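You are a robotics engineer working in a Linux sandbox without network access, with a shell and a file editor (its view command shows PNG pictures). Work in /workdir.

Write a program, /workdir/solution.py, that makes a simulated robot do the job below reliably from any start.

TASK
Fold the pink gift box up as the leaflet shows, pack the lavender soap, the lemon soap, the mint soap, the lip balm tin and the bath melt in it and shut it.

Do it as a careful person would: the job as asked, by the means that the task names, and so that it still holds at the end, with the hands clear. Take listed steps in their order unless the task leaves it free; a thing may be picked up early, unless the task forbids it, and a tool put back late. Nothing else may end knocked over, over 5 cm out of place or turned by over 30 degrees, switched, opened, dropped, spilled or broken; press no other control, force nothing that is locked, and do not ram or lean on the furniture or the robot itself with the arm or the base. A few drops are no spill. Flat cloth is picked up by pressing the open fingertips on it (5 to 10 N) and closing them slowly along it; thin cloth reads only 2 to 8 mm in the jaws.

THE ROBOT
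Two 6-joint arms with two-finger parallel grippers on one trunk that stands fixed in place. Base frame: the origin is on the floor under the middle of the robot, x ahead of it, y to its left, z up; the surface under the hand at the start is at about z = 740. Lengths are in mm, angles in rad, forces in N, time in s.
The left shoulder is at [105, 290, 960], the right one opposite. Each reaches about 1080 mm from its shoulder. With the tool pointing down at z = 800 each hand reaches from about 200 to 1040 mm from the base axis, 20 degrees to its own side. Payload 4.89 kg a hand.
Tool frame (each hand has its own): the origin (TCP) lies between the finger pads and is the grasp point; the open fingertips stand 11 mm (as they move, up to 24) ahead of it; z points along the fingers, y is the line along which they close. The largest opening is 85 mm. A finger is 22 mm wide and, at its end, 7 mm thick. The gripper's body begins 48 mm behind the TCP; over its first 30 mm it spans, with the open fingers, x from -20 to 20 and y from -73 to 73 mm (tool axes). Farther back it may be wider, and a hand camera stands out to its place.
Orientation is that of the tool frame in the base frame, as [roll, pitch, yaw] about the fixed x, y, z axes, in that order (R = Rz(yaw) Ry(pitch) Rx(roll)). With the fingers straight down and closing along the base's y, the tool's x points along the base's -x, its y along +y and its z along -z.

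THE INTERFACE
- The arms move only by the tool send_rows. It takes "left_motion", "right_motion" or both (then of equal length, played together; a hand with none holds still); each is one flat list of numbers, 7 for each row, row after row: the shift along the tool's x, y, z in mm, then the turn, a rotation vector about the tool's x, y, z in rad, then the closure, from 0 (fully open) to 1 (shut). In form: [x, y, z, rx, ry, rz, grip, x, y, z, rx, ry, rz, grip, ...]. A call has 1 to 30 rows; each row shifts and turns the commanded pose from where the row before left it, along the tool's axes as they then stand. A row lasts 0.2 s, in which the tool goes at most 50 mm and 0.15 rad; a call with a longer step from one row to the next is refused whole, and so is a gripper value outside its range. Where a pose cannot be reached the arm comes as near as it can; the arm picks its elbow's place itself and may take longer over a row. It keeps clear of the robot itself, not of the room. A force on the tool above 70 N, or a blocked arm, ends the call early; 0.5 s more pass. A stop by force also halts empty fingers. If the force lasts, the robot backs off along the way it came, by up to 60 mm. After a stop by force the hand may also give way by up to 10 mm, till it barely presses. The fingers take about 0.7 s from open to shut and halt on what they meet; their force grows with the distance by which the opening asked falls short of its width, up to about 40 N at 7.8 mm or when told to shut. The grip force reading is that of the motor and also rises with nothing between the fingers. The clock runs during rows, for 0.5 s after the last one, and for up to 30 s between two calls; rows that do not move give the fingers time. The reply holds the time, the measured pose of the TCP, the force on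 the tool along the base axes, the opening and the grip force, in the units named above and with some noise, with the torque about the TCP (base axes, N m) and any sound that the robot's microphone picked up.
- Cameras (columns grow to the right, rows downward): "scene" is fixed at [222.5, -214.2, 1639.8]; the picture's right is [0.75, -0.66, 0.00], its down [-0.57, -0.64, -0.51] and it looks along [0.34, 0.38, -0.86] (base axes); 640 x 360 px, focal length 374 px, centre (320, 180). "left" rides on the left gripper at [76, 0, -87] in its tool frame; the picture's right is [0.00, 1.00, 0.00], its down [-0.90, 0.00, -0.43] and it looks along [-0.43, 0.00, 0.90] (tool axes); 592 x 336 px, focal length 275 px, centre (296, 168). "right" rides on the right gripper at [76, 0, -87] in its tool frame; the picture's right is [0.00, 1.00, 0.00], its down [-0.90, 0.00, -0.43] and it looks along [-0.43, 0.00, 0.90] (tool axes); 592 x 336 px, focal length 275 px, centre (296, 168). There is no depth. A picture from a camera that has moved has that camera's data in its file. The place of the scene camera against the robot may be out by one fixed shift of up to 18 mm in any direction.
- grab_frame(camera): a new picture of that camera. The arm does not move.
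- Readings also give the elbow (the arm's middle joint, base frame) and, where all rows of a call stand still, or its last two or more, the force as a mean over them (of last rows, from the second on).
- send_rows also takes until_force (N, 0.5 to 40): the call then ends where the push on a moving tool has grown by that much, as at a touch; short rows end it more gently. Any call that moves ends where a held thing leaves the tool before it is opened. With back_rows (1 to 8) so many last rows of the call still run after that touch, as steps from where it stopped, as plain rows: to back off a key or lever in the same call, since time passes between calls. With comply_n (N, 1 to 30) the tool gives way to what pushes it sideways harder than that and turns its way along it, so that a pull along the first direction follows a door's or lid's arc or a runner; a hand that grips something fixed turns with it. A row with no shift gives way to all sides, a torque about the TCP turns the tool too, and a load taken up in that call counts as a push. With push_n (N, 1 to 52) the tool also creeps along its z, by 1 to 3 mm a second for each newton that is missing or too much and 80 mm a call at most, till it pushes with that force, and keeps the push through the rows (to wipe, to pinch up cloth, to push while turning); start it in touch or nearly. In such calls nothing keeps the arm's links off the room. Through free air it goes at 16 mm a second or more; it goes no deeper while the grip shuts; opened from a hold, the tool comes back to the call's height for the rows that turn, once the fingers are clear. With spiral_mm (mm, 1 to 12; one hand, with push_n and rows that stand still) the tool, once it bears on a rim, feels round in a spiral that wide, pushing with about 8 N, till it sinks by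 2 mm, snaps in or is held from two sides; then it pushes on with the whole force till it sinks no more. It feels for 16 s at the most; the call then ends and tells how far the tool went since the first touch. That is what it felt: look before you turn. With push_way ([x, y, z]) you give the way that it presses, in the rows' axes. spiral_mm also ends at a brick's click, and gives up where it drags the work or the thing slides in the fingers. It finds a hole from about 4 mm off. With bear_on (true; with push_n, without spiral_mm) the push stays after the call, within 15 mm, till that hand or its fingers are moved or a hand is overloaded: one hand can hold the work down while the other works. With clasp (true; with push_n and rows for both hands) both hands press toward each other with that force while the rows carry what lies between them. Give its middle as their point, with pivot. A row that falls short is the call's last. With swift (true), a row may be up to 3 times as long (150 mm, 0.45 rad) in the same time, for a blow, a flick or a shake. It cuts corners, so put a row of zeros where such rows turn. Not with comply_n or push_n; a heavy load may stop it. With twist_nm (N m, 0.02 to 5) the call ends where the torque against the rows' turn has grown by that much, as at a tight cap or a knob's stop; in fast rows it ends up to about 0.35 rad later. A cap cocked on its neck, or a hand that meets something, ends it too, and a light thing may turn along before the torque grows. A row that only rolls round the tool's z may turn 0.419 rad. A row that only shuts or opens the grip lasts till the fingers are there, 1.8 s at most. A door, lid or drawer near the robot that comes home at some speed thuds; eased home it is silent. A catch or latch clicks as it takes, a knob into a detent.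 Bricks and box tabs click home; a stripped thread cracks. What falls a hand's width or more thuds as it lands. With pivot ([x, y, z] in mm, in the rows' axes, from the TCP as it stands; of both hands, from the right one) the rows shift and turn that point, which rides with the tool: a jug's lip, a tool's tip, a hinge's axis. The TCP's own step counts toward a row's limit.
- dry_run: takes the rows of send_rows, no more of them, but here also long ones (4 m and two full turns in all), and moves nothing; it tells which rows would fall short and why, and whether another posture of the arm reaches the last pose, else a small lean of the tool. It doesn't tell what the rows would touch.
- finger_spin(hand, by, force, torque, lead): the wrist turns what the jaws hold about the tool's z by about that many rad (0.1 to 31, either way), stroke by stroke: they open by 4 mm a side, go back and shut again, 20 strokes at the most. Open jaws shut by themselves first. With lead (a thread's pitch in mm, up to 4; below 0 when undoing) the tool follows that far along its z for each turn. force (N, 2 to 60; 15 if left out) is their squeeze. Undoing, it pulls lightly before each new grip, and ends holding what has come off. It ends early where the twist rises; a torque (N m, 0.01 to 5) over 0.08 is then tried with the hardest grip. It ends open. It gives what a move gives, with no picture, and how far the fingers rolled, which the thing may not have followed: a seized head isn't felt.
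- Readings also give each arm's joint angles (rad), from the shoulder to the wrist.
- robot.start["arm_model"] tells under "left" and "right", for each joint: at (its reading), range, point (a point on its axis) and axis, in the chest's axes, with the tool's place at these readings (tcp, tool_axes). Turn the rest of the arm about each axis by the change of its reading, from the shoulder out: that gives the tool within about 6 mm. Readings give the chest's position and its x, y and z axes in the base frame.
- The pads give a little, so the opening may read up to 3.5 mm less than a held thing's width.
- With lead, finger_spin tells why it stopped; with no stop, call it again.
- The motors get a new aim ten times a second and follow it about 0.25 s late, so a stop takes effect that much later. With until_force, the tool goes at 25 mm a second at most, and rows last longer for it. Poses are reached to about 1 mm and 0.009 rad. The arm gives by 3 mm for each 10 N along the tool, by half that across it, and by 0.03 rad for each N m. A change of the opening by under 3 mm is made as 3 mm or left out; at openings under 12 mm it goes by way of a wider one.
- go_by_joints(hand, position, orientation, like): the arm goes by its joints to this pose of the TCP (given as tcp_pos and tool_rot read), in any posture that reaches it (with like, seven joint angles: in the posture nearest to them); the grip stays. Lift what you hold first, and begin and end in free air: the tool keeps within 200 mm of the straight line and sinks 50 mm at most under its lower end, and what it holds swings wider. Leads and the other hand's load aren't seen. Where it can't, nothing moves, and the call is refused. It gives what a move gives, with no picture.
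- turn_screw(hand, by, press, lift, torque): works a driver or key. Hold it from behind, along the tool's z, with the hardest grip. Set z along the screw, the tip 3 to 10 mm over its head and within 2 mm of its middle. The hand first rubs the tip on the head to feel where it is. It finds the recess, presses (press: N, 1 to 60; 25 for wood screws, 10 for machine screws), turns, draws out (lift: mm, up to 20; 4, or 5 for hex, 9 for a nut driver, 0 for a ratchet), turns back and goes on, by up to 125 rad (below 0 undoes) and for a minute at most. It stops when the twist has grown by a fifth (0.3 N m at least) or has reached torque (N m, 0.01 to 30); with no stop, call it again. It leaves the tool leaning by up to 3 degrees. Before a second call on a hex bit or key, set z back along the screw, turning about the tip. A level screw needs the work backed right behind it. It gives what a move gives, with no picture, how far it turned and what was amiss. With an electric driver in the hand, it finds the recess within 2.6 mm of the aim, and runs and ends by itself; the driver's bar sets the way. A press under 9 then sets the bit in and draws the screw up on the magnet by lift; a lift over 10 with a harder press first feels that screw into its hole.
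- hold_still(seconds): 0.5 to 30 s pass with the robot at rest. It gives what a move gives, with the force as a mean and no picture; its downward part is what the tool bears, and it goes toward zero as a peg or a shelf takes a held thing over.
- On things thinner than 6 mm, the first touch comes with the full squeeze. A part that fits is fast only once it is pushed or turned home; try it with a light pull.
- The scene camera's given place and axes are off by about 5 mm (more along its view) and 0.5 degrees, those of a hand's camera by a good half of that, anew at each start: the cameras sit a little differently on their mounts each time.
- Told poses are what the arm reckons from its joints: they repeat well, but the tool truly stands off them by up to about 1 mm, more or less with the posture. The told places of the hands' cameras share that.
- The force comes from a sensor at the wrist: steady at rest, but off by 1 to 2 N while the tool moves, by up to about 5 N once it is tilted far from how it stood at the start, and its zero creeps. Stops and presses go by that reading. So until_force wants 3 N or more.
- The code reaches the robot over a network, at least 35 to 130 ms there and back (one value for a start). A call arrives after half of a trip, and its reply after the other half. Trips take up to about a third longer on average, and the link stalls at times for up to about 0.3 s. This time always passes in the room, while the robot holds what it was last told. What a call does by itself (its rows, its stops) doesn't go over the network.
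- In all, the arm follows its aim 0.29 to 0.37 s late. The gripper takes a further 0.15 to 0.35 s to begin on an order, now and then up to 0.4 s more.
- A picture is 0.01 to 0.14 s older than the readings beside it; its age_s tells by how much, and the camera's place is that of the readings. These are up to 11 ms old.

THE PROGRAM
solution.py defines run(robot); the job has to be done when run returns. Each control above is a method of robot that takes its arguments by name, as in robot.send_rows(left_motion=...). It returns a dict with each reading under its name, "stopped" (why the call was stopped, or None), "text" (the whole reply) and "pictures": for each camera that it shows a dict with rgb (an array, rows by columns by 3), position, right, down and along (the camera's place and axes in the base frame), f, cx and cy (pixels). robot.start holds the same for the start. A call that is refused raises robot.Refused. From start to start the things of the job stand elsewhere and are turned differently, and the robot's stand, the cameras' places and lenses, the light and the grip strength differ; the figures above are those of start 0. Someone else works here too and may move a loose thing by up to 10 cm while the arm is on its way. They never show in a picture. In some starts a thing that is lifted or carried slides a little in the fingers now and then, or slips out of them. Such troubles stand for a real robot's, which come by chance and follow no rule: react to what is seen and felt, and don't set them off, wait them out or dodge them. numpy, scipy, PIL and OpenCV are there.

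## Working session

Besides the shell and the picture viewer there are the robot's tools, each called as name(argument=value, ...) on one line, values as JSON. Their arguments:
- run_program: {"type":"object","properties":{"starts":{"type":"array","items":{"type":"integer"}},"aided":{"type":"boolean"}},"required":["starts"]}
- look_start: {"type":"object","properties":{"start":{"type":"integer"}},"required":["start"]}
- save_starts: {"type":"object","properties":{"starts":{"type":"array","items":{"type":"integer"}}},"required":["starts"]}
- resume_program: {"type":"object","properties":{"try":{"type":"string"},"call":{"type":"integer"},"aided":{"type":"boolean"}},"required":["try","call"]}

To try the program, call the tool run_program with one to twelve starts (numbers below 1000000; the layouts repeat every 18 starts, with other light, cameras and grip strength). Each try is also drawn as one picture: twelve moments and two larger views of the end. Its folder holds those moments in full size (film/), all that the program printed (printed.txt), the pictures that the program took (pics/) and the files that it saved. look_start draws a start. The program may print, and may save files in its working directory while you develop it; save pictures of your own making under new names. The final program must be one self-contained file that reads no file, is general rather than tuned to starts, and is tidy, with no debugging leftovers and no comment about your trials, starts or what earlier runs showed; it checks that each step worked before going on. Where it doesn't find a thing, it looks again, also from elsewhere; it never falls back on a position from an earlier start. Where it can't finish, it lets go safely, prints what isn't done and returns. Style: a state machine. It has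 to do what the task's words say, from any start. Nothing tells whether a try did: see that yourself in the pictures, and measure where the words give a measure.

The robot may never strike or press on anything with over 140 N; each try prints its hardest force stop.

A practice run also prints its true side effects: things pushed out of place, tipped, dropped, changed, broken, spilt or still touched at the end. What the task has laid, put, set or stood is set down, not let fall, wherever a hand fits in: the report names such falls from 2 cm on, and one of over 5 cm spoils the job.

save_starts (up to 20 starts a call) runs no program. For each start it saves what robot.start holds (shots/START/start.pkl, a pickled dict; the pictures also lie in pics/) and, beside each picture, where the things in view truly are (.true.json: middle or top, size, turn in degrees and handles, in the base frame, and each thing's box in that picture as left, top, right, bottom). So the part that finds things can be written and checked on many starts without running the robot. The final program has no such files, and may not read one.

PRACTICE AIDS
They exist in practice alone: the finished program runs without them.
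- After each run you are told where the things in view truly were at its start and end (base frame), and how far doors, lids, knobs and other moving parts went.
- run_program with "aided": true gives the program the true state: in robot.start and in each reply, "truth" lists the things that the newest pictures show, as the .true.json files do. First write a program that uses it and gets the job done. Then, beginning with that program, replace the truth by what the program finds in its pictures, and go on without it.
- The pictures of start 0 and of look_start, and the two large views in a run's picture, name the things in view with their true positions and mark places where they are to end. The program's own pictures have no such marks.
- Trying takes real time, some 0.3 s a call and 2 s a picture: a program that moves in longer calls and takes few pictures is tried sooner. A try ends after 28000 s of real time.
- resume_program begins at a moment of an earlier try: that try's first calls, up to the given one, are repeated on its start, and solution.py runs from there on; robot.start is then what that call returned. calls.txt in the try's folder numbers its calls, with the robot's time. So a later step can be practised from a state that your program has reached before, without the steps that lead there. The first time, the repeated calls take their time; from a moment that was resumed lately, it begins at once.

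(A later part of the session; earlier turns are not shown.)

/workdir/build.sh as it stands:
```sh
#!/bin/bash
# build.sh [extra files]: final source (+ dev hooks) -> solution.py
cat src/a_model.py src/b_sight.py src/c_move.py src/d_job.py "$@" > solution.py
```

run_program(starts=[1004,1008,1011,1012,1013,1014,1015,1016,1017], aided=true)

```text
start 1004: the program ran to its end; ended at 655 s after 305 calls; force stops 0; side effects: none; picture: runs/043_start1004/film.png
truly, at the start (base frame, mm): pink gift box middle [480.0, 222.0, 741.0], turned -107.0 degrees; lavender soap middle [339.0, -41.0, 753.0], turned -75.0 degrees; pink gift box inside top [482.0, 222.0, 743.0], turned -107.0 degrees; lemon soap middle [361.0, -120.0, 753.0], turned -75.0 degrees; mint soap middle [401.0, -24.0, 753.0], turned -75.0 degrees; lip balm tin middle [425.0, -103.0, 753.0], turned -75.0 degrees; bath melt middle [473.0, -45.0, 753.0], turned -75.0 degrees; pink gift box left back ear middle [611.0, 302.0, 741.0], turned to 0.0 degrees (shut 90.0, open 0.0); pink gift box back wall middle [577.0, 192.0, 741.0], turned to -0.0 degrees (shut 90.0, open 0.0); pink gift box left side middle [515.0, 333.0, 741.0], turned to 0.0 degrees (shut 90.0, open 0.0); pink gift box left lid wing middle [702.0, 263.0, 741.0], turned to 0.0 degrees (shut 90.0, open 0.0); pink gift box lid middle [668.0, 163.0, 741.0], turned to 0.0 degrees (shut 90.0, open 0.0); pink gift box left front ear middle [417.0, 363.0, 741.0], turned to -0.0 degrees (shut 90.0, open 0.0); pink gift box front wall middle [384.0, 252.0, 741.0], turned to -0.0 degrees (shut 90.0, open 0.0); pink gift box right back ear middle [541.0, 82.0, 741.0], turned to 0.0 degrees (shut 90.0, open 0.0); pink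 gift box right side middle [446.0, 112.0, 741.0], turned to 0.0 degrees (shut 90.0, open 0.0)
truly, at the end (base frame, mm): pink gift box left lid wing middle [412.0, 283.0, 770.0], turned to 98.0 degrees (shut 90.0, open 0.0); pink gift box right lid wing middle [471.0, 125.0, 770.0], turned to 97.8 degrees (shut 90.0, open 0.0); pink gift box left side middle [407.0, 289.0, 766.0], turned to 89.7 degrees (shut 90.0, open 0.0); pink gift box right side middle [471.0, 117.0, 766.0], turned to 89.3 degrees (shut 90.0, open 0.0); pink gift box lid middle [444.0, 205.0, 788.0], turned to 91.6 degrees (shut 90.0, open 0.0); pink gift box wall top middle [370.0, 177.0, 790.0], turned to 86.1 degrees (shut 90.0, open 0.0); pink gift box back wall middle [511.0, 230.0, 766.0], turned to 89.5 degrees (shut 90.0, open 0.0); pink gift box lid flap middle [377.0, 180.0, 767.0], turned to 88.5 degrees (shut 90.0, open 0.0); pink gift box inner wall middle [374.0, 179.0, 766.0], turned to 93.0 degrees (shut 90.0, open 0.0); pink gift box front wall middle [367.0, 176.0, 766.0], turned to 89.4 degrees (shut 90.0, open 0.0); white treat tray middle [412.0, -62.0, 747.0], turned -75.0 degrees
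truly, parts that move: pink gift box left back ear turns from 90 (shut) to 0 (open) degrees: 0 at the start, -76 to 161.9 on the way, 89.6 at the end; pink gift box back wall turns from 90 (shut) to 0 (open) degrees: -0 at the start, -0.2 to 90.5 on the way, 89.5 at the end; pink gift box left side turns from 90 (shut) to 0 (open) degrees: 0 at the start, 0 to 160.1 on the way, 89.7 at the end; pink gift box left lid wing turns from 90 (shut) to 0 (open) degrees: 0 at the start, 0 to 172 on the way, 98 at the end; pink gift box lid turns from 90 (shut) to 0 (open) degrees: 0 at the start, 0 to 91.6 on the way, 91.6 at the end; pink gift box left front ear turns from 90 (shut) to 0 (open) degrees: -0 at the start, -76 to 163.2 on the way, 89.6 at the end; pink gift box front wall turns from 90 (shut) to 0 (open) degrees: -0 at the start, -0 to 90.6 on the way, 89.4 at the end; pink gift box right back ear turns from 90 (shut) to 0 (open) degrees: 0 at the start, -75.8 to 162.8 on the way, 89.5 at the end

start 1008: the program ran to its end; ended at 610 s after 292 calls; force stops 0; side effects: none; picture: runs/043_start1008/film.png
truly, at the start (base frame, mm): pink gift box middle [579.0, 308.0, 741.0], turned -38.0 degrees; lavender soap middle [619.0, -43.0, 753.0], turned 123.0 degrees; pink gift box inside top [580.0, 309.0, 743.0], turned -38.0 degrees; lemon soap middle [575.0, 26.0, 753.0], turned 123.0 degrees; mint soap middle [565.0, -77.0, 753.0], turned 123.0 degrees; lip balm tin middle [519.0, -8.0, 753.0], turned 123.0 degrees; bath melt middle [490.0, -78.0, 753.0], turned 123.0 degrees; pink gift box back wall middle [641.0, 387.0, 741.0], turned to -0.0 degrees (shut 90.0, open 0.0); pink gift box right back ear middle [731.0, 316.0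, 741.0], turned to 0.0 degrees (shut 90.0, open 0.0); pink gift box right side middle [670.0, 237.0, 741.0], turned to 0.0 degrees (shut 90.0, open 0.0); pink gift box lid middle [700.0, 463.0, 741.0], turned to 0.0 degrees (shut 90.0, open 0.0); pink gift box right lid wing middle [784.0, 400.0, 741.0], turned to 0.0 degrees (shut 90.0, open 0.0); pink gift box left back ear middle [549.0, 458.0, 741.0], turned to 0.0 degrees (shut 90.0, open 0.0); pink gift box left side middle [488.0, 379.0, 741.0], turned to 0.0 degrees (shut 90.0, open 0.0); pink gift box front wall middle [516.0, 229.0, 741.0], turned to -0.0 degrees (shut 90.0, open 0.0); pink gift box right front ear middle [606.0, 156.0, 741.0], turned to -0.0 degrees (shut 90.0, open 0.0)
truly, at the end (base frame, mm): pink gift box left lid wing middle [413.0, 283.0, 771.0], turned to 97.9 degrees (shut 90.0, open 0.0); pink gift box right lid wing middle [473.0, 125.0, 771.0], turned to 97.7 degrees (shut 90.0, open 0.0); pink gift box left side middle [406.0, 287.0, 766.0], turned to 90.4 degrees (shut 90.0, open 0.0); pink gift box right side middle [471.0, 116.0, 766.0], turned to 89.3 degrees (shut 90.0, open 0.0); pink gift box lid middle [445.0, 205.0, 789.0], turned to 93.0 degrees (shut 90.0, open 0.0); pink gift box wall top middle [370.0, 176.0, 790.0], turned to 84.8 degrees (shut 90.0, open 0.0); pink gift box back wall middle [511.0, 230.0, 766.0], turned to 87.4 degrees (shut 90.0, open 0.0); pink gift box lid flap middle [378.0, 179.0, 769.0], turned to 86.7 degrees (shut 90.0, open 0.0); pink gift box inner wall middle [374.0, 177.0, 767.0], turned to 94.3 degrees (shut 90.0, open 0.0); pink gift box front wall middle [367.0, 175.0, 766.0], turned to 89.4 degrees (shut 90.0, open 0.0); white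 treat tray middle [544.0, -43.0, 747.0], turned 123.0 degrees
truly, parts that move: pink gift box back wall turns from 90 (shut) to 0 (open) degrees: -0 at the start, -0 to 90.5 on the way, 87.4 at the end; pink gift box right back ear turns from 90 (shut) to 0 (open) degrees: 0 at the start, -74.6 to 163.6 on the way, 89.5 at the end; pink gift box right side turns from 90 (shut) to 0 (open) degrees: 0 at the start, 0 to 159.7 on the way, 89.3 at the end; pink gift box lid turns from 90 (shut) to 0 (open) degrees: 0 at the start, 0 to 93 on the way, 93 at the end; pink gift box right lid wing turns from 90 (shut) to 0 (open) degrees: 0 at the start, 0 to 172 on the way, 97.7 at the end; pink gift box left back ear turns from 90 (shut) to 0 (open) degrees: 0 at the start, -74.1 to 161.9 on the way, 89.4 at the end; pink gift box left side turns from 90 (shut) to 0 (open) degrees: 0 at the start, 0 to 159.5 on the way, 90.4 at the end; pink gift box front wall turns from 90 (shut) to 0 (open) degrees: -0 at the start, -0 to 90.5 on the way, 89.4 at the end

start 1011: the program ran to its end; ended at 826 s after 393 calls; force stops 0; side effects: none; picture: runs/043_start1011/film.png
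truly, at the start (base frame, mm): pink gift box middle [440.0, 227.0, 741.0], turned -44.0 degrees; lavender soap middle [401.0, -226.0, 753.0], turned -14.0 degrees; pink gift box inside top [441.0, 229.0, 743.0], turned -44.0 degrees; lemon soap middle [481.0, -245.0, 753.0], turned -14.0 degrees; mint soap middle [416.0, -163.0, 753.0], turned -14.0 degrees; lip balm tin middle [497.0, -181.0, 753.0], turned -14.0 degrees; bath melt middle [470.0, -111.0, 753.0], turned -14.0 degrees; pink gift box right side middle [524.0, 148.0, 741.0], turned to 0.0 degrees (shut 90.0, open 0.0); pink gift box right back ear middle [593.0, 220.0, 741.0], turned to 0.0 degrees (shut 90.0, open 0.0); pink gift box right front ear middle [453.0, 74.0, 741.0], turned to -0.0 degrees (shut 90.0, open 0.0); pink gift box back wall middle [510.0, 300.0, 741.0], turned to -0.0 degrees (shut 90.0, open 0.0); pink gift box front wall middle [371.0, 155.0, 741.0], turned to -0.0 degrees (shut 90.0, open 0.0); pink gift box wall top middle [352.0, 135.0, 741.0], turned to -0.0 degrees (shut 90.0, open 0.0); pink gift box right lid wing middle [654.0, 299.0, 741.0], turned to 0.0 degrees (shut 90.0, open 0.0); pink gift box inner wall middle [333.0, 115.0, 741.0], turned to 0.0 degrees (shut 90.0, open 0.0); pink gift box lid middle [576.0, 370.0, 741.0], turned to 0.0 degrees (shut 90.0, open 0.0)
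truly, at the end (base frame, mm): pink gift box left lid wing middle [404.0, 238.0, 772.0], turned to 97.9 degrees (shut 90.0, open 0.0); pink gift box right lid wing middle [514.0, 109.0, 772.0], turned to 97.6 degrees (shut 90.0, open 0.0); pink gift box left side middle [397.0, 241.0, 766.0], turned to 89.7 degrees (shut 90.0, open 0.0); pink gift box right side middle [516.0, 101.0, 766.0], turned to 89.2 degrees (shut 90.0, open 0.0); pink gift box lid middle [462.0, 176.0, 790.0], turned to 92.1 degrees (shut 90.0, open 0.0); pink gift box wall top middle [400.0, 123.0, 790.0], turned to 90.0 degrees (shut 90.0, open 0.0); pink gift box back wall middle [515.0, 221.0, 766.0], turned to 87.3 degrees (shut 90.0, open 0.0); pink gift box lid flap middle [406.0, 129.0, 771.0], turned to 87.5 degrees (shut 90.0, open 0.0); pink gift box inner wall middle [403.0, 126.0, 766.0], turned to 89.1 degrees (shut 90.0, open 0.0); pink gift box front wall middle [398.0, 121.0, 766.0], turned to 89.4 degrees (shut 90.0, open 0.0); gift box leaflet middle [880.0, 200.0, 873.0], turned -87.0 degrees; white treat tray middle [459.0, -168.0, 747.0], turned -13.0 degrees
truly, parts that move: pink gift box right side turns from 90 (shut) to 0 (open) degrees: 0 at the start, 0 to 159.7 on the way, 89.2 at the end; pink gift box right back ear turns from 90 (shut) to 0 (open) degrees: 0 at the start, -74.7 to 160.3 on the way, 89.4 at the end; pink gift box right front ear turns from 90 (shut) to 0 (open) degrees: -0 at the start, -74.7 to 160.8 on the way, 89.6 at the end; pink gift box back wall turns from 90 (shut) to 0 (open) degrees: -0 at the start, -0.1 to 90.5 on the way, 87.3 at the end; pink gift box front wall turns from 90 (shut) to 0 (open) degrees: -0 at the start, -0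 to 90.5 on the way, 89.4 at the end; pink gift box wall top turns from 90 (shut) to 0 (open) degrees: -0 at the start, -0 to 90.5 on the way, 90 at the end; pink gift box right lid wing turns from 90 (shut) to 0 (open) degrees: 0 at the start, 0 to 172 on the way, 97.6 at the end; pink gift box inner wall turns from 90 (shut) to 0 (open) degrees: 0 at the start, 0 to 127.9 on the way, 89.1 at the end

start 1012: the program ran to its end; ended at 609 s after 278 calls; force stops 0; side effects: none; picture: runs/043_start1012/film.png
truly, at the start (base frame, mm): pink gift box middle [446.0, 215.0, 741.0], turned -78.0 degrees; lavender soap middle [334.0, -142.0, 753.0], turned -69.0 degrees; pink gift box inside top [448.0, 215.0, 743.0], turned -78.0 degrees; lemon soap middle [363.0, -219.0, 753.0], turned -69.0 degrees; mint soap middle [394.0, -119.0, 753.0], turned -69.0 degrees; lip balm tin middle [425.0, -196.0, 753.0], turned -69.0 degrees; bath melt middle [468.0, -134.0, 753.0], turned -69.0 degrees; pink gift box back wall middle [545.0, 236.0, 741.0], turned to -0.0 degrees (shut 90.0, open 0.0); pink gift box right back ear middle [569.0, 123.0, 741.0], turned to 0.0 degrees (shut 90.0, open 0.0); pink gift box right side middle [471.0, 101.0, 741.0], turned to 0.0 degrees (shut 90.0, open 0.0); pink gift box lid middle [638.0, 256.0, 741.0], turned to 0.0 degrees (shut 90.0, open 0.0); pink gift box right lid wing middle [663.0, 154.0, 741.0], turned to 0.0 degrees (shut 90.0, open 0.0); pink gift box left back ear middle [519.0, 349.0, 741.0], turned to 0.0 degrees (shut 90.0, open 0.0); pink gift box left side middle [422.0, 328.0, 741.0], turned to 0.0 degrees (shut 90.0, open 0.0); pink gift box front wall middle [348.0, 193.0, 741.0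], turned to -0.0 degrees (shut 90.0, open 0.0); pink gift box left lid wing middle [618.0, 360.0, 741.0], turned to 0.0 degrees (shut 90.0, open 0.0)
truly, at the end (base frame, mm): pink gift box left lid wing middle [445.0, 253.0, 769.0], turned to 98.1 degrees (shut 90.0, open 0.0); pink gift box right lid wing middle [506.0, 95.0, 769.0], turned to 97.7 degrees (shut 90.0, open 0.0); pink gift box left side middle [439.0, 258.0, 766.0], turned to 90.1 degrees (shut 90.0, open 0.0); pink gift box right side middle [505.0, 87.0, 766.0], turned to 89.5 degrees (shut 90.0, open 0.0); pink gift box lid middle [477.0, 175.0, 787.0], turned to 93.5 degrees (shut 90.0, open 0.0); pink gift box wall top middle [403.0, 147.0, 790.0], turned to 87.5 degrees (shut 90.0, open 0.0); pink gift box back wall middle [544.0, 201.0, 766.0], turned to 88.3 degrees (shut 90.0, open 0.0); pink gift box lid flap middle [410.0, 149.0, 765.0], turned to 86.4 degrees (shut 90.0, open 0.0); pink gift box inner wall middle [406.0, 148.0, 766.0], turned to 91.7 degrees (shut 90.0, open 0.0); pink gift box front wall middle [400.0, 145.0, 766.0], turned to 89.4 degrees (shut 90.0, open 0.0); white treat tray middle [408.0, -157.0, 747.0], turned -69.0 degrees; gift box leaflet middle [927.0, 93.0, 873.0], turned -88.0 degrees
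truly, parts that move: pink gift box back wall turns from 90 (shut) to 0 (open) degrees: -0 at the start, -0.2 to 90.5 on the way, 88.3 at the end; pink gift box right back ear turns from 90 (shut) to 0 (open) degrees: 0 at the start, -74.8 to 161.4 on the way, 89.5 at the end; pink gift box right side turns from 90 (shut) to 0 (open) degrees: 0 at the start, 0 to 159.7 on the way, 89.5 at the end; pink gift box lid turns from 90 (shut) to 0 (open) degrees: 0 at the start, 0 to 93.5 on the way, 93.5 at the end; pink gift box right lid wing turns from 90 (shut) to 0 (open) degrees: 0 at the start, 0 to 172 on the way, 97.7 at the end; pink gift box left back ear turns from 90 (shut) to 0 (open) degrees: 0 at the start, -76.4 to 160.9 on the way, 89.5 at the end; pink gift box left side turns from 90 (shut) to 0 (open) degrees: 0 at the start, 0 to 160.2 on the way, 90.1 at the end; pink gift box front wall turns from 90 (shut) to 0 (open) degrees: -0 at the start, -0.1 to 90.6 on the way, 89.4 at the end

start 1013: the program ran to its end; ended at 591 s after 290 calls; force stops 0; side effects: none; picture: runs/043_start1013/film.png
truly, at the start (base frame, mm): pink gift box middle [490.0, 186.0, 741.0], turned -117.0 degrees; lavender soap middle [560.0, -41.0, 753.0], turned -139.0 degrees; pink gift box inside top [492.0, 185.0, 743.0], turned -117.0 degrees; lemon soap middle [498.0, -95.0, 753.0], turned -139.0 degrees; mint soap middle [602.0, -89.0, 753.0], turned -139.0 degrees; lip balm tin middle [541.0, -145.0, 753.0], turned -139.0 degrees; bath melt middle [614.0, -163.0, 753.0], turned -139.0 degrees; pink gift box left back ear middle [632.0, 244.0, 741.0], turned to 0.0 degrees (shut 90.0, open 0.0); pink gift box left side middle [542.0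, 289.0, 741.0], turned to 0.0 degrees (shut 90.0, open 0.0); white treat tray middle [572.0, -115.0, 747.0], turned -139.0 degrees; pink gift box back wall middle [580.0, 140.0, 741.0], turned to -0.0 degrees (shut 90.0, open 0.0); pink gift box left lid wing middle [716.0, 190.0, 741.0], turned to 0.0 degrees (shut 90.0, open 0.0); pink gift box left front ear middle [451.0, 335.0, 741.0], turned to -0.0 degrees (shut 90.0, open 0.0); pink gift box lid middle [665.0, 97.0, 741.0], turned to 0.0 degrees (shut 90.0, open 0.0); pink gift box front wall middle [400.0, 231.0, 741.0], turned to -0.0 degrees (shut 90.0, open 0.0); pink gift box wall top middle [376.0, 243.0, 741.0], turned to -0.0 degrees (shut 90.0, open 0.0)
truly, at the end (base frame, mm): pink gift box left lid wing middle [446.0, 284.0, 770.0], turned to 98.0 degrees (shut 90.0, open 0.0); pink gift box right lid wing middle [505.0, 126.0, 770.0], turned to 97.6 degrees (shut 90.0, open 0.0); pink gift box left side middle [440.0, 289.0, 766.0], turned to 90.1 degrees (shut 90.0, open 0.0); pink gift box right side middle [504.0, 118.0, 766.0], turned to 89.3 degrees (shut 90.0, open 0.0); pink gift box lid middle [478.0, 206.0, 789.0], turned to 93.0 degrees (shut 90.0, open 0.0); pink gift box wall top middle [403.0, 178.0, 790.0], turned to 87.7 degrees (shut 90.0, open 0.0); pink gift box back wall middle [545.0, 231.0, 766.0], turned to 87.7 degrees (shut 90.0, open 0.0); pink gift box lid flap middle [411.0, 181.0, 768.0], turned to 86.7 degrees (shut 90.0, open 0.0); pink gift box inner wall middle [407.0, 179.0, 766.0], turned to 91.5 degrees (shut 90.0, open 0.0); pink gift box front wall middle [400.0, 176.0, 766.0], turned to 89.4 degrees (shut 90.0, open 0.0); white treat tray middle [571.0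, -116.0, 747.0], turned -138.0 degrees; gift box leaflet middle [962.0, 170.0, 873.0], turned -95.0 degrees
truly, parts that move: pink gift box left back ear turns from 90 (shut) to 0 (open) degrees: 0 at the start, -75.3 to 163.2 on the way, 89.4 at the end; pink gift box left side turns from 90 (shut) to 0 (open) degrees: 0 at the start, 0 to 159.9 on the way, 90.1 at the end; pink gift box back wall turns from 90 (shut) to 0 (open) degrees: -0 at the start, -0.1 to 90.5 on the way, 87.7 at the end; pink gift box left lid wing turns from 90 (shut) to 0 (open) degrees: 0 at the start, 0 to 172 on the way, 98 at the end; pink gift box left front ear turns from 90 (shut) to 0 (open) degrees: -0 at the start, -75.3 to 165 on the way, 89.6 at the end; pink gift box lid turns from 90 (shut) to 0 (open) degrees: 0 at the start, 0 to 93 on the way, 93 at the end; pink gift box front wall turns from 90 (shut) to 0 (open) degrees: -0 at the start, -0 to 90.5 on the way, 89.4 at the end; pink gift box wall top turns from 90 (shut) to 0 (open) degrees: -0 at the start, -0 to 88.1 on the way, 87.7 at the end

start 1014: the program ran to its end; ended at 588 s after 280 calls; force stops 0; side effects: none; picture: runs/043_start1014/film.png
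truly, at the start (base frame, mm): pink gift box middle [477.0, 114.0, 741.0], turned 19.0 degrees; lavender soap middle [418.0, -244.0, 753.0], turned -30.0 degrees; pink gift box inside top [477.0, 116.0, 743.0], turned 19.0 degrees; lemon soap middle [489.0, -285.0, 753.0], turned -30.0 degrees; mint soap middle [450.0, -189.0, 753.0], turned -30.0 degrees; lip balm tin middle [523.0, -228.0, 753.0], turned -30.0 degrees; bath melt middle [516.0, -153.0, 753.0], turned -30.0 degrees; yellow towel middle [674.0, -474.0, 765.0], its own corners [[714.0, -414.0, 747.0], [774.0, -547.0, 757.0], [671.0, -516.0, 813.0], [590.0, -414.0, 747.0]], 30% lying open; small towel tub middle [700.0, -475.0, 762.0], turned -90.0 degrees; white treat tray middle [484.0, -209.0, 747.0], turned -30.0 degrees; pink gift box right side middle [587.0, 151.0, 741.0], turned to 0.0 degrees (shut 90.0, open 0.0); pink gift box right back ear middle [554.0, 246.0, 741.0], turned to 0.0 degrees (shut 90.0, open 0.0); pink gift box right front ear middle [620.0, 55.0, 741.0], turned to -0.0 degrees (shut 90.0, open 0.0); pink gift box front wall middle [510.0, 19.0, 741.0], turned to -0.0 degrees (shut 90.0, open 0.0); pink gift box back wall middle [444.0, 209.0, 741.0], turned to -0.0 degrees (shut 90.0, open 0.0); pink gift box wall top middle [519.0, -7.0, 741.0], turned to -0.0 degrees (shut 90.0, open 0.0)
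truly, at the end (base frame, mm): pink gift box right lid wing middle [515.0, 62.0, 771.0], turned to 97.7 degrees (shut 90.0, open 0.0); pink gift box left lid wing middle [458.0, 221.0, 771.0], turned to 97.9 degrees (shut 90.0, open 0.0); pink gift box right side middle [514.0, 54.0, 766.0], turned to 89.3 degrees (shut 90.0, open 0.0); pink gift box left side middle [452.0, 226.0, 766.0], turned to 89.9 degrees (shut 90.0, open 0.0); pink gift box lid middle [490.0, 143.0, 789.0], turned to 92.7 degrees (shut 90.0, open 0.0); pink gift box wall top middle [414.0, 115.0, 790.0], turned to 89.1 degrees (shut 90.0, open 0.0); pink gift box back wall middle [556.0, 166.0, 766.0], turned to 87.4 degrees (shut 90.0, open 0.0); pink gift box lid flap middle [421.0, 118.0, 770.0], turned to 86.9 degrees (shut 90.0, open 0.0); pink gift box inner wall middle [417.0, 117.0, 766.0], turned to 90.1 degrees (shut 90.0, open 0.0); pink gift box front wall middle [411.0, 114.0, 766.0], turned to 89.4 degrees (shut 90.0, open 0.0); white treat tray middle [486.0, -205.0, 747.0], turned -29.0 degrees
truly, parts that move: pink gift box right side turns from 90 (shut) to 0 (open) degrees: 0 at the start, 0 to 158.6 on the way, 89.3 at the end; pink gift box right back ear turns from 90 (shut) to 0 (open) degrees: 0 at the start, -71.2 to 163.3 on the way, 89.4 at the end; pink gift box right front ear turns from 90 (shut) to 0 (open) degrees: -0 at the start, -71.2 to 165.6 on the way, 89.6 at the end; pink gift box front wall turns from 90 (shut) to 0 (open) degrees: -0 at the start, -0 to 90.5 on the way, 89.4 at the end; pink gift box back wall turns from 90 (shut) to 0 (open) degrees: -0 at the start, -0.1 to 90.5 on the way, 87.4 at the end; pink gift box wall top turns from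 90 (shut) to 0 (open) degrees: -0 at the start, -0 to 89.1 on the way, 89.1 at the end; pink gift box right lid wing turns from 90 (shut) to 0 (open) degrees: 0 at the start, 0 to 172 on the way, 97.7 at the end; pink gift box inner wall turns from 90 (shut) to 0 (open) degrees: -0 at the start, -0 to 129.6 on the way, 90.1 at the end

start 1015: the program ran to its end; ended at 603 s after 281 calls; force stops 0; side effects: none; picture: runs/043_start1015/film.png
truly, at the start (base frame, mm): pink gift box middle [514.0, 164.0, 741.0], turned -2.0 degrees; lavender soap middle [553.0, -291.0, 753.0], turned 84.0 degrees; pink gift box inside top [514.0, 166.0, 743.0], turned -2.0 degrees; lemon soap middle [562.0, -209.0, 753.0], turned 84.0 degrees; mint soap middle [490.0, -284.0, 753.0], turned 84.0 degrees; lip balm tin middle [497.0, -201.0, 753.0], turned 84.0 degrees; bath melt middle [430.0, -237.0, 753.0], turned 84.0 degrees; white treat tray middle [494.0, -244.0, 747.0], turned 84.0 degrees; yellow towel middle [624.0, -524.0, 765.0], its own corners [[664.0, -464.0, 747.0], [724.0, -597.0, 757.0], [621.0, -566.0, 813.0], [540.0, -464.0, 747.0]], 30% lying open; small towel tub middle [650.0, -525.0, 762.0], turned -90.0 degrees; pink gift box front wall middle [511.0, 63.0, 741.0], turned to -0.0 degrees (shut 90.0, open 0.0); pink gift box right side middle [630.0, 160.0, 741.0], turned to 0.0 degrees (shut 90.0, open 0.0); pink gift box wall top middle [510.0, 36.0, 741.0], turned to -0.0 degrees (shut 90.0, open 0.0); pink gift box right front ear middle [626.0, 57.0, 741.0], turned to -0.0 degrees (shut 90.0, open 0.0); pink gift box inner wall middle [509.0, 9.0, 741.0], turned to 0.0 degrees (shut 90.0, open 0.0); pink gift box back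 wall middle [517.0, 265.0, 741.0], turned to -0.0 degrees (shut 90.0, open 0.0)
truly, at the end (base frame, mm): pink gift box left lid wing middle [424.0, 190.0, 770.0], turned to 98.1 degrees (shut 90.0, open 0.0); pink gift box right lid wing middle [483.0, 32.0, 770.0], turned to 97.7 degrees (shut 90.0, open 0.0); pink gift box left side middle [419.0, 196.0, 766.0], turned to 89.7 degrees (shut 90.0, open 0.0); pink gift box right side middle [483.0, 24.0, 766.0], turned to 89.3 degrees (shut 90.0, open 0.0); pink gift box lid middle [456.0, 112.0, 788.0], turned to 91.5 degrees (shut 90.0, open 0.0); pink gift box wall top middle [382.0, 84.0, 790.0], turned to 87.9 degrees (shut 90.0, open 0.0); pink gift box back wall middle [523.0, 137.0, 766.0], turned to 89.7 degrees (shut 90.0, open 0.0); pink gift box lid flap middle [389.0, 87.0, 767.0], turned to 88.6 degrees (shut 90.0, open 0.0); pink gift box inner wall middle [386.0, 86.0, 766.0], turned to 91.3 degrees (shut 90.0, open 0.0); pink gift box front wall middle [379.0, 83.0, 766.0], turned to 89.4 degrees (shut 90.0, open 0.0); white treat tray middle [494.0, -244.0, 747.0], turned 84.0 degrees; gift box leaflet middle [914.0, 81.0, 873.0], turned -84.0 degrees
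truly, parts that move: pink gift box front wall turns from 90 (shut) to 0 (open) degrees: -0 at the start, -0 to 90.6 on the way, 89.4 at the end; pink gift box right side turns from 90 (shut) to 0 (open) degrees: 0 at the start, 0 to 158.9 on the way, 89.3 at the end; pink gift box wall top turns from 90 (shut) to 0 (open) degrees: -0 at the start, -0 to 88.1 on the way, 87.9 at the end; pink gift box right front ear turns from 90 (shut) to 0 (open) degrees: -0 at the start, -72.1 to 161.1 on the way, 89.6 at the end; pink gift box inner wall turns from 90 (shut) to 0 (open) degrees: 0 at the start, 0 to 126.7 on the way, 91.3 at the end; pink gift box back wall turns from 90 (shut) to 0 (open) degrees: -0 at the start, -0.1 to 90.5 on the way, 89.7 at the end; pink gift box lid turns from 90 (shut) to 0 (open) degrees: 0 at the start, 0 to 91.5 on the way, 91.5 at the end; pink gift box right back ear turns from 90 (shut) to 0 (open) degrees: 0 at the start, -72 to 160.5 on the way, 89.6 at the end

start 1016: the program ran to its end; ended at 758 s after 360 calls; force stops 0; side effects: none; picture: runs/043_start1016/film.png
truly, at the start (base frame, mm): pink gift box middle [531.0, 132.0, 741.0], turned -97.0 degrees; lavender soap middle [644.0, -142.0, 753.0], turned 147.0 degrees; pink gift box inside top [533.0, 132.0, 743.0], turned -97.0 degrees; lemon soap middle [575.0, -97.0, 753.0], turned 147.0 degrees; mint soap middle [610.0, -196.0, 753.0], turned 147.0 degrees; lip balm tin middle [539.0, -152.0, 753.0], turned 147.0 degrees; bath melt middle [541.0, -228.0, 753.0], turned 147.0 degrees; pink gift box back wall middle [632.0, 120.0, 741.0], turned to -0.0 degrees (shut 90.0, open 0.0); pink gift box left side middle [545.0, 247.0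, 741.0], turned to 0.0 degrees (shut 90.0, open 0.0); pink gift box front wall middle [431.0, 144.0, 741.0], turned to -0.0 degrees (shut 90.0, open 0.0); pink gift box right side middle [518.0, 17.0, 741.0], turned to 0.0 degrees (shut 90.0, open 0.0); pink gift box left back ear middle [644.0, 235.0, 741.0], turned to 0.0 degrees (shut 90.0, open 0.0); pink gift box wall top middle [404.0, 147.0, 741.0], turned to -0.0 degrees (shut 90.0, open 0.0); pink gift box left front ear middle [443.0, 259.0, 741.0], turned to -0.0 degrees (shut 90.0, open 0.0); pink gift box right back ear middle [618.0, 6.0, 741.0], turned to 0.0 degrees (shut 90.0, open 0.0); pink gift box inner wall middle [377.0, 150.0, 741.0], turned to 0.0 degrees (shut 90.0, open 0.0)
truly, at the end (base frame, mm): pink gift box left lid wing middle [475.0, 257.0, 769.0], turned to 97.9 degrees (shut 90.0, open 0.0); pink gift box right lid wing middle [532.0, 98.0, 769.0], turned to 97.9 degrees (shut 90.0, open 0.0); pink gift box left side middle [468.0, 262.0, 766.0], turned to 90.1 degrees (shut 90.0, open 0.0); pink gift box right side middle [531.0, 90.0, 766.0], turned to 89.6 degrees (shut 90.0, open 0.0); pink gift box lid middle [506.0, 179.0, 787.0], turned to 94.1 degrees (shut 90.0, open 0.0); pink gift box wall top middle [430.0, 151.0, 790.0], turned to 87.7 degrees (shut 90.0, open 0.0); pink gift box back wall middle [572.0, 203.0, 766.0], turned to 88.0 degrees (shut 90.0, open 0.0); pink gift box lid flap middle [438.0, 154.0, 765.0], turned to 85.7 degrees (shut 90.0, open 0.0); pink gift box inner wall middle [434.0, 153.0, 766.0], turned to 91.4 degrees (shut 90.0, open 0.0); pink gift box front wall middle [427.0, 150.0, 766.0], turned to 89.4 degrees (shut 90.0, open 0.0);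 white treat tray middle [574.0, -176.0, 747.0], turned 147.0 degrees; gift box leaflet middle [959.0, 167.0, 873.0], turned -100.0 degrees
truly, parts that move: pink gift box back wall turns from 90 (shut) to 0 (open) degrees: -0 at the start, -0.3 to 90.5 on the way, 88 at the end; pink gift box left side turns from 90 (shut) to 0 (open) degrees: 0 at the start, 0 to 159.6 on the way, 90.1 at the end; pink gift box front wall turns from 90 (shut) to 0 (open) degrees: -0 at the start, -0.1 to 90.6 on the way, 89.4 at the end; pink gift box right side turns from 90 (shut) to 0 (open) degrees: 0 at the start, 0 to 159.5 on the way, 89.6 at the end; pink gift box left back ear turns from 90 (shut) to 0 (open) degrees: 0 at the start, -74.3 to 162.1 on the way, 89.5 at the end; pink gift box wall top turns from 90 (shut) to 0 (open) degrees: -0 at the start, -0 to 87.8 on the way, 87.7 at the end; pink gift box left front ear turns from 90 (shut) to 0 (open) degrees: -0 at the start, -74.3 to 163.1 on the way, 89.6 at the end; pink gift box right back ear turns from 90 (shut) to 0 (open) degrees: 0 at the start, -74.1 to 162 on the way, 89.4 at the end

start 1017: the program ran to its end; ended at 607 s after 287 calls; force stops 0; side effects: none; picture: runs/043_start1017/film.png
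truly, at the start (base frame, mm): pink gift box middle [454.0, 233.0, 741.0], turned 14.0 degrees; lavender soap middle [345.0, -61.0, 753.0], turned -72.0 degrees; pink gift box inside top [453.0, 235.0, 743.0], turned 14.0 degrees; lemon soap middle [370.0, -139.0, 753.0], turned -72.0 degrees; mint soap middle [405.0, -41.0, 753.0], turned -72.0 degrees; lip balm tin middle [433.0, -119.0, 753.0], turned -72.0 degrees; bath melt middle [479.0, -59.0, 753.0], turned -72.0 degrees; yellow towel middle [624.0, -374.0, 765.0], its own corners [[664.0, -315.0, 747.0], [724.0, -447.0, 757.0], [620.0, -417.0, 813.0], [540.0, -315.0, 747.0]], 30% lying open; small towel tub middle [650.0, -375.0, 762.0], turned -90.0 degrees; pink gift box right side middle [566.0, 261.0, 741.0], turned to 0.0 degrees (shut 90.0, open 0.0); pink gift box front wall middle [478.0, 135.0, 741.0], turned to -0.0 degrees (shut 90.0, open 0.0); pink gift box right front ear middle [591.0, 162.0, 741.0], turned to -0.0 degrees (shut 90.0, open 0.0); pink gift box wall top middle [485.0, 109.0, 741.0], turned to -0.0 degrees (shut 90.0, open 0.0); pink gift box inner wall middle [492.0, 83.0, 741.0], turned to 0.0 degrees (shut 90.0, open 0.0); white treat tray middle [418.0, -79.0, 747.0], turned -72.0 degrees; pink gift box right back ear middle [541.0, 358.0, 741.0], turned to 0.0 degrees (shut 90.0, open 0.0)
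truly, at the end (base frame, mm): pink gift box left lid wing middle [414.0, 284.0, 772.0], turned to 97.7 degrees (shut 90.0, open 0.0); pink gift box right lid wing middle [471.0, 125.0, 772.0], turned to 97.6 degrees (shut 90.0, open 0.0); pink gift box left side middle [408.0, 289.0, 766.0], turned to 90.1 degrees (shut 90.0, open 0.0); pink gift box right side middle [470.0, 117.0, 766.0], turned to 89.5 degrees (shut 90.0, open 0.0); pink gift box lid middle [446.0, 206.0, 790.0], turned to 92.5 degrees (shut 90.0, open 0.0); pink gift box wall top middle [370.0, 178.0, 790.0], turned to 87.3 degrees (shut 90.0, open 0.0); pink gift box back wall middle [512.0, 230.0, 766.0], turned to 87.4 degrees (shut 90.0, open 0.0); pink gift box lid flap middle [378.0, 181.0, 770.0], turned to 87.1 degrees (shut 90.0, open 0.0); pink gift box inner wall middle [373.0, 180.0, 766.0], turned to 91.8 degrees (shut 90.0, open 0.0); pink gift box front wall middle [367.0, 177.0, 766.0], turned to 89.4 degrees (shut 90.0, open 0.0); white treat tray middle [418.0, -79.0, 747.0], turned -72.0 degrees
truly, parts that move: pink gift box right side turns from 90 (shut) to 0 (open) degrees: 0 at the start, 0 to 158.4 on the way, 89.5 at the end; pink gift box front wall turns from 90 (shut) to 0 (open) degrees: -0 at the start, -0.1 to 90.6 on the way, 89.4 at the end; pink gift box right front ear turns from 90 (shut) to 0 (open) degrees: -0 at the start, -70.4 to 162.1 on the way, 89.6 at the end; pink gift box wall top turns from 90 (shut) to 0 (open) degrees: -0 at the start, -0 to 87.7 on the way, 87.3 at the end; pink gift box inner wall turns from 90 (shut) to 0 (open) degrees: 0 at the start, 0 to 126.5 on the way, 91.8 at the end; pink gift box right back ear turns from 90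 (shut) to 0 (open) degrees: 0 at the start, -70.4 to 160.8 on the way, 89.4 at the end; pink gift box back wall turns from 90 (shut) to 0 (open) degrees: -0 at the start, -0.1 to 90.5 on the way, 87.4 at the end; pink gift box right lid wing turns from 90 (shut) to 0 (open) degrees: 0 at the start, 0 to 172 on the way, 97.6 at the end
```

```bash
cd /workdir; ./build.sh; cmp solution.py final_042.py && echo same; grep -H "Setback\|Not done\|folded, packed" runs/043_*/log.txt | cut -c10-150; echo; sed -n '/== SECOND_SIDE/,/== EARS/p' runs/043_start1004/log.txt | cut -c1-150
```

```text
same
start1004/log.txt:Setback while packing the things: the mint soap is not in the fingers.
start1004/log.txt:The box is folded, packed and shut.
start1008/log.txt:The box is folded, packed and shut.
start1011/log.txt:Setback while packing the things: the lemon soap is nowhere to be seen.
start1011/log.txt:Setback while packing the things: the lemon soap is not in the fingers.
start1011/log.txt:Setback while packing the things: the lemon soap is not in the fingers.
start1011/log.txt:Setback while packing the things: the lemon soap is not in the fingers.
start1011/log.txt:The box is folded, packed and shut.
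start1012/log.txt:The box is folded, packed and shut.
start1013/log.txt:The box is folded, packed and shut.
start1014/log.txt:The box is folded, packed and shut.
start1015/log.txt:The box is folded, packed and shut.
start1016/log.txt:Setback while packing the things: something is in the way of the lemon soap.
start1016/log.txt:Setback while packing the things: the lemon soap lay too close to something and had to be moved first.
start1016/log.txt:Setback while packing the things: the lemon soap lay too close to something and had to be moved first.
start1016/log.txt:The box is folded, packed and shut.
start1017/log.txt:The box is folded, packed and shut.

== SECOND_SIDE after #23
#24 49s park r (514.6 99.4 250.4) F(-1 1 -0) w85/0
#25 53s pinch_side l (-91.4 -0.8 60.9) F(-0 -0 0) w30/0
#26 55s pinch_side l (-91.2 -0.5 26.5) F(-0 -0 0) w30/0
#27 57s pinch_side l (-91.5 -0.5 26.4) F(-0 -0 0) w3/21
#28 61s slide_to l (-91.7 -0.6 26.4) F(-1 -1 0) w3/22 x=489 y=250 yaw=-70
#29 64s slide_to l (-92.3 -0.8 90.2) F(0 -1 -1) w30/0
#30 68s views_from l (-110.6 29.6 220.2) F(-1 -1 0) w85/0 r (108.7 30.5 220.7) F(0 1 -0) w85/0
  TRACK #32 ok=1 a=0.89 cpu 0.3 err (-0.2 0.5 0.1) 
#33 71s raise_side r (169.6 1.2 151.3) F(-0 1 1) w0/20
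#34 74s hold l (-15.8 0.9 7.8) F(-1 -7 41) w0/16
#35 75s hold l (-15.8 0.9 7.7) F(1 -5 44) w0/16
#36 77s fold r (159.6 1.1 81.5) F(0 0 0) w0/19
#37 79s pry r (158.3 1.7 5.8) F(-0 1 0) w0/19
#38 80s pry r (157.7 0.6 0.4) F(2 -0 4) w0/19
#39 82s pry r (150.5 1.1 0.3) F(9 0 2) w0/16
#40 86s pry r (137.3 1.4 33.5) F(22 -4 14) w0/16 rs=43 y=251
#41 88s pry r (160.0 0.4 5.3) F(-0 -0 -0) w0/19 rs=18
#42 95s fold r (69.7 0.5 14.8) F(6 -3 14) w0/16 rs=160 rfe=-75 rbe=-75
#43 97s fold r (69.6 0.5 14.8) F(6 -2 14) w0/16
#44 99s fold r (128.8 -0.1 75.7) F(-0 1 -0) w0/18 rs=92 rfe=-41 rbe=-41
#45 102s views_from l (-108.4 31.3 221.0) F(0 -1 -0) w85/0 r (111.2 31.3 218.6) F(0 1 -0) w85/0
  TRACK #47 ok=1 a=0.87 cpu 0.4 err (-0.5 0.4 -0.0) 
== EARS after #47
```

```bash
cd /workdir; for s in 1011 1016; do echo "--- $s"; awk '/== PACK/{n++} n>=2' runs/043_start$s/log.txt | grep -v "views_from\|TRACK\|park\|let_go\|== PACK" | awk '/GRIP lavender/{next} {print}' | sed '/== SHUT/,$d' | grep -n "" | awk -F: '{print}' | grep -v "mint soap r\|balm tin r\|melt r" | cut -d: -f2- | cut -c1-120 | head -62; done; echo --- 1004; grep -B9 -A8 "Setback" runs/043_start1004/log.txt | grep -v "views_from\|TRACK\|park\|let_go" | cut -c1-120
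```

```text
--- 1011
  FIND #188 lemon soap r300 err(-1.7 2.9 0.0)  
  FIND #191 lemon soap r110 None  
  FIND #193 lemon soap r300 err(-0.6 2.9 0.0)  
  FIND #196 lemon soap r110 None  
  FIND #198 lemon soap r300 None  
  FIND #200 lemon soap r300 None  
  FIND #202 lemon soap r300 None  
  FIND #204 lemon soap r300 None  
Setback while packing the things: the lemon soap is nowhere to be seen.
  GRIP mint soap at (415.7 -163.6) spin 346 w34 lean 0 d0.0 
#219 479s pick r (228.9 -246.0 44.3) F(1 0 1) w45/0
#220 482s pick r (229.6 -245.7 6.8) F(0 -0 1) w45/0
#221 484s close_at r (229.7 -245.6 6.9) F(0 -1 1) w34/20
#222 488s put r (46.9 22.9 75.9) F(1 0 1) w34/20
#223 491s set_down r (47.6 23.1 6.1) F(-0 -0 1) w34/20
#224 494s set_down r (47.8 22.7 75.9) F(0 0 0) w40/0
  GRIP lip balm tin at (498.7 -178.7) spin 150 w40 lean 0 d0.0 
#239 513s pick r (294.8 -192.1 44.1) F(1 1 1) w51/0
#240 515s pick r (294.6 -192.3 7.5) F(0 -0 1) w51/0
#241 518s close_at r (294.5 -192.4 7.6) F(0 0 1) w39/20
#242 522s put r (29.2 -31.2 75.7) F(1 0 0) w39/20
#243 525s set_down r (30.2 -30.1 6.4) F(0 -1 3) w39/20
#244 528s set_down r (30.0 -30.4 75.4) F(1 0 -0) w45/0
  GRIP bath melt at (468.7 -110.8) spin 280 w44 lean 0 d0.0 
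#257 543s pick r (223.3 -171.6 44.8) F(0 0 1) w55/0
#258 546s pick r (222.9 -171.5 6.9) F(0 -0 1) w55/0
#259 549s close_at r (222.9 -171.5 7.0) F(0 -0 1) w43/19
#260 552s put r (-37.1 -31.8 74.7) F(1 -0 0) w43/20
#261 556s set_down r (-36.4 -31.1 6.0) F(0 0 1) w43/20
#262 559s set_down r (-36.1 -31.5 75.2) F(0 0 -0) w49/0
  FIND #267 lemon soap r300 err(-1.7 3.1 1.0)  
  FIND #270 lemon soap r110 err(-0.2 0.2 1.0)  
  FIND #273 lemon soap r40 None  
  FIND #275 lemon soap r300 err(-0.9 3.0 0.0)  
  FIND #278 lemon soap r110 None  
  FIND #280 lemon soap r300 None  
  FIND #282 lemon soap r300 None  
  FIND #284 lemon soap r300 None  
  FIND #286 lemon soap r300 None  
  GRIP lemon soap at (479.3 -241.9) spin 324 w52 lean 0 d0.5 
#288 610s pick r (329.5 -248.7 43.2) F(0 0 0) w63/0
#289 612s pick r (329.4 -248.6 7.9) F(-1 0 4) w63/1
#290 614s close_at r (330.2 -249.1 10.5) F(1 -2 11) w49/3
Setback while packing the things: the lemon soap is not in the fingers.
  FIND #297 lemon soap r300 err(-1.4 2.4 0.0)  
  FIND #300 lemon soap r110 None  
  FIND #302 lemon soap r300 err(-0.7 2.5 0.0)  
  FIND #305 lemon soap r110 None  
  FIND #307 lemon soap r300 None  
  FIND #309 lemon soap r300 None  
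  FIND #311 lemon soap r300 None  
  FIND #313 lemon soap r300 None  
  GRIP lemon soap at (482.3 -239.5) spin 326 w18 lean 0 d0.5 
#315 672s pick r (329.8 -243.5 43.7) F(0 -0 1) w29/0
#316 674s pick r (330.3 -243.5 21.5) F(1 -0 2) w29/0 stopped in row 1 (right hand): the force on the tool changed by as 
#317 676s close_at r (330.2 -243.5 23.5) F(1 -0 0) w13/0
Setback while packing the things: the lemon soap is not in the fingers.
  FIND #324 lemon soap r300 err(-1.4 2.8 0.0)  
  FIND #327 lemon soap r110 err(2.1 -9.9 23.0)  
  FIND #330 lemon soap r40 None  
  FIND #332 lemon soap r300 err(-0.2 2.5 0.0)  
  FIND #335 lemon soap r110 err(0.4 -0.7 -1.0)  
--- 1016
  FIND #191 lemon soap r300 err(-1.4 0.7 0.0)  
  FIND #194 lemon soap r110 err(5.5 -3.2 0.0)  
  FIND #197 lemon soap r40 err(6.9 -3.6 0.0)  
  GRIP lemon soap at (580.9 -103.6) spin 327 w34 lean 0 d0.1 
#199 453s pick r (290.8 -21.3 43.0) F(0 1 1) w45/0
#200 456s pick r (290.7 -21.1 6.2) F(0 0 1) w45/0
#201 458s close_at r (290.7 -21.1 6.5) F(-0 1 4) w34/19
#202 461s put r (48.2 21.1 73.8) F(0 0 1) w34/19
#203 464s set_down r (48.3 21.5 22.9) F(-0 0 1) w34/19 stopped in row 2 (right hand): the force on the tool changed by a
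Setback while packing the things: something is in the way of the lemon soap.
#204 465s put_back r (48.9 20.6 75.6) F(-0 1 0) w34/20
#205 467s put_back r (290.4 -21.5 75.6) F(1 0 1) w34/19
#206 471s set_down r (290.6 -21.1 6.6) F(0 1 2) w34/19
#207 473s set_down r (290.7 -21.0 75.7) F(-0 1 0) w40/0
  FIND #214 lemon soap r300 err(-1.4 0.4 0.0)  
  FIND #217 lemon soap r110 err(-0.1 0.1 1.0)  
  FIND #220 lemon soap r40 err(-0.2 0.6 0.0)  
  GRIP lemon soap at (573.8 -99.4) spin 237 w52 lean 0 d0.8 
#222 496s pick r (283.2 -26.4 44.0) F(0 1 1) w63/0
#223 498s pick r (283.4 -25.9 6.6) F(1 0 1) w63/0
#224 500s close_at r (283.4 -26.0 6.7) F(0 0 1) w52/19
#225 504s put r (-31.8 -18.4 75.0) F(1 1 -0) w52/18
#226 507s set_down r (-32.0 -17.9 6.0) F(1 1 1) w52/20
#227 510s set_down r (-32.2 -18.1 74.8) F(0 1 0) w58/0
Setback while packing the things: the lemon soap lay too close to something and had to be moved first.
  FIND #234 lemon soap r300 None  
  FIND #236 lemon soap r300 None  
  FIND #238 lemon soap r300 None  
  FIND #240 lemon soap r300 None  
  FIND #242 lemon soap r300 err(1.7 0.4 1.0)  
  FIND #245 lemon soap r110 err(0.7 -0.2 1.0)  
  FIND #248 lemon soap r40 err(0.4 -0.6 0.0)  
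  GRIP lemon soap at (472.4 199.4) spin 200 w52 lean 0 d0.5 
#250 550s pick r (-31.3 -18.5 43.3) F(0 0 -0) w63/0
#251 552s pick r (-31.9 -18.4 6.8) F(0 0 1) w63/0
#252 555s close_at r (-32.0 -18.3 7.0) F(0 1 1) w52/19
#253 556s put r (-31.6 -18.3 75.6) F(0 1 -0) w52/20
#254 560s set_down r (-31.8 -17.8 7.0) F(1 -1 5) w52/20
#255 563s set_down r (-31.8 -17.8 74.6) F(-0 0 -0) w58/0
Setback while packing the things: the lemon soap lay too close to something and had to be moved first.
  FIND #262 lemon soap r300 None  
  FIND #264 lemon soap r300 None  
  FIND #266 lemon soap r300 None  
  FIND #268 lemon soap r300 None  
  FIND #270 lemon soap r300 err(2.1 0.5 0.0)  
  FIND #273 lemon soap r110 err(1.2 -0.3 0.0)  
  FIND #276 lemon soap r40 err(0.9 -0.4 0.0)  
  GRIP lemon soap at (472.9 199.6) spin 291 w34 lean 0 d0.5 
#278 602s pick r (-32.4 -18.1 44.1) F(0 1 1) w45/0
#279 604s pick r (-32.6 -19.2 6.7) F(1 0 0) w45/0
#280 606s close_at r (-32.7 -19.1 6.8) F(1 -0 1) w34/19
#281 608s put r (48.3 21.6 74.9) F(0 -0 0) w34/19
#282 612s set_down r (48.3 21.2 6.7) F(1 1 1) w34/19 stopped in row 2 (right hand): the force on the tool changed by as 
#283 614s set_down r (48.5 21.1 74.4) F(-0 0 -0) w40/0
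  GRIP mint soap at (608.5 -199.1) spin 327 w34 lean 0 d0.0 
#296 634s pick r (389.5 -27.3 43.7) F(-0 0 1) w45/0
#297 636s pick r (389.7 -26.1 6.3) F(0 0 1) w45/0
#298 639s close_at r (389.7 -26.1 6.3) F(0 0 1) w34/19
#299 643s put r (-46.7 22.3 74.7) F(1 0 1) w34/20
#300 646s set_down r (-47.3 22.6 5.7) F(-0 1 1) w34/19
#301 649s set_down r (-46.9 21.8 74.4) F(0 0 1) w40/0
  GRIP lip balm tin at (539.0 -153.3) spin 170 w40 lean 0 d0.0 
--- 1004
  FIND #214 mint soap r300 err(0.7 0.9 1.0)  
  FIND #217 mint soap r110 err(-0.8 0.5 0.0)  
  FIND #220 mint soap r40 err(-0.8 0.2 1.0)  
  GRIP mint soap at (400.2 -23.8) spin 286 w34 lean 0 d0.1 
#222 505s pick r (200.0 -114.9 45.2) F(-0 1 0) w45/0
#223 507s pick r (199.9 -114.6 7.8) F(-0 1 0) w45/0
#224 509s close_at r (199.8 -114.7 7.7) F(0 1 0) w29/0
Setback while packing the things: the mint soap is not in the fingers.
== PACK after #228
  FIND #231 mint soap r300 err(0.8 0.5 1.0)  
```

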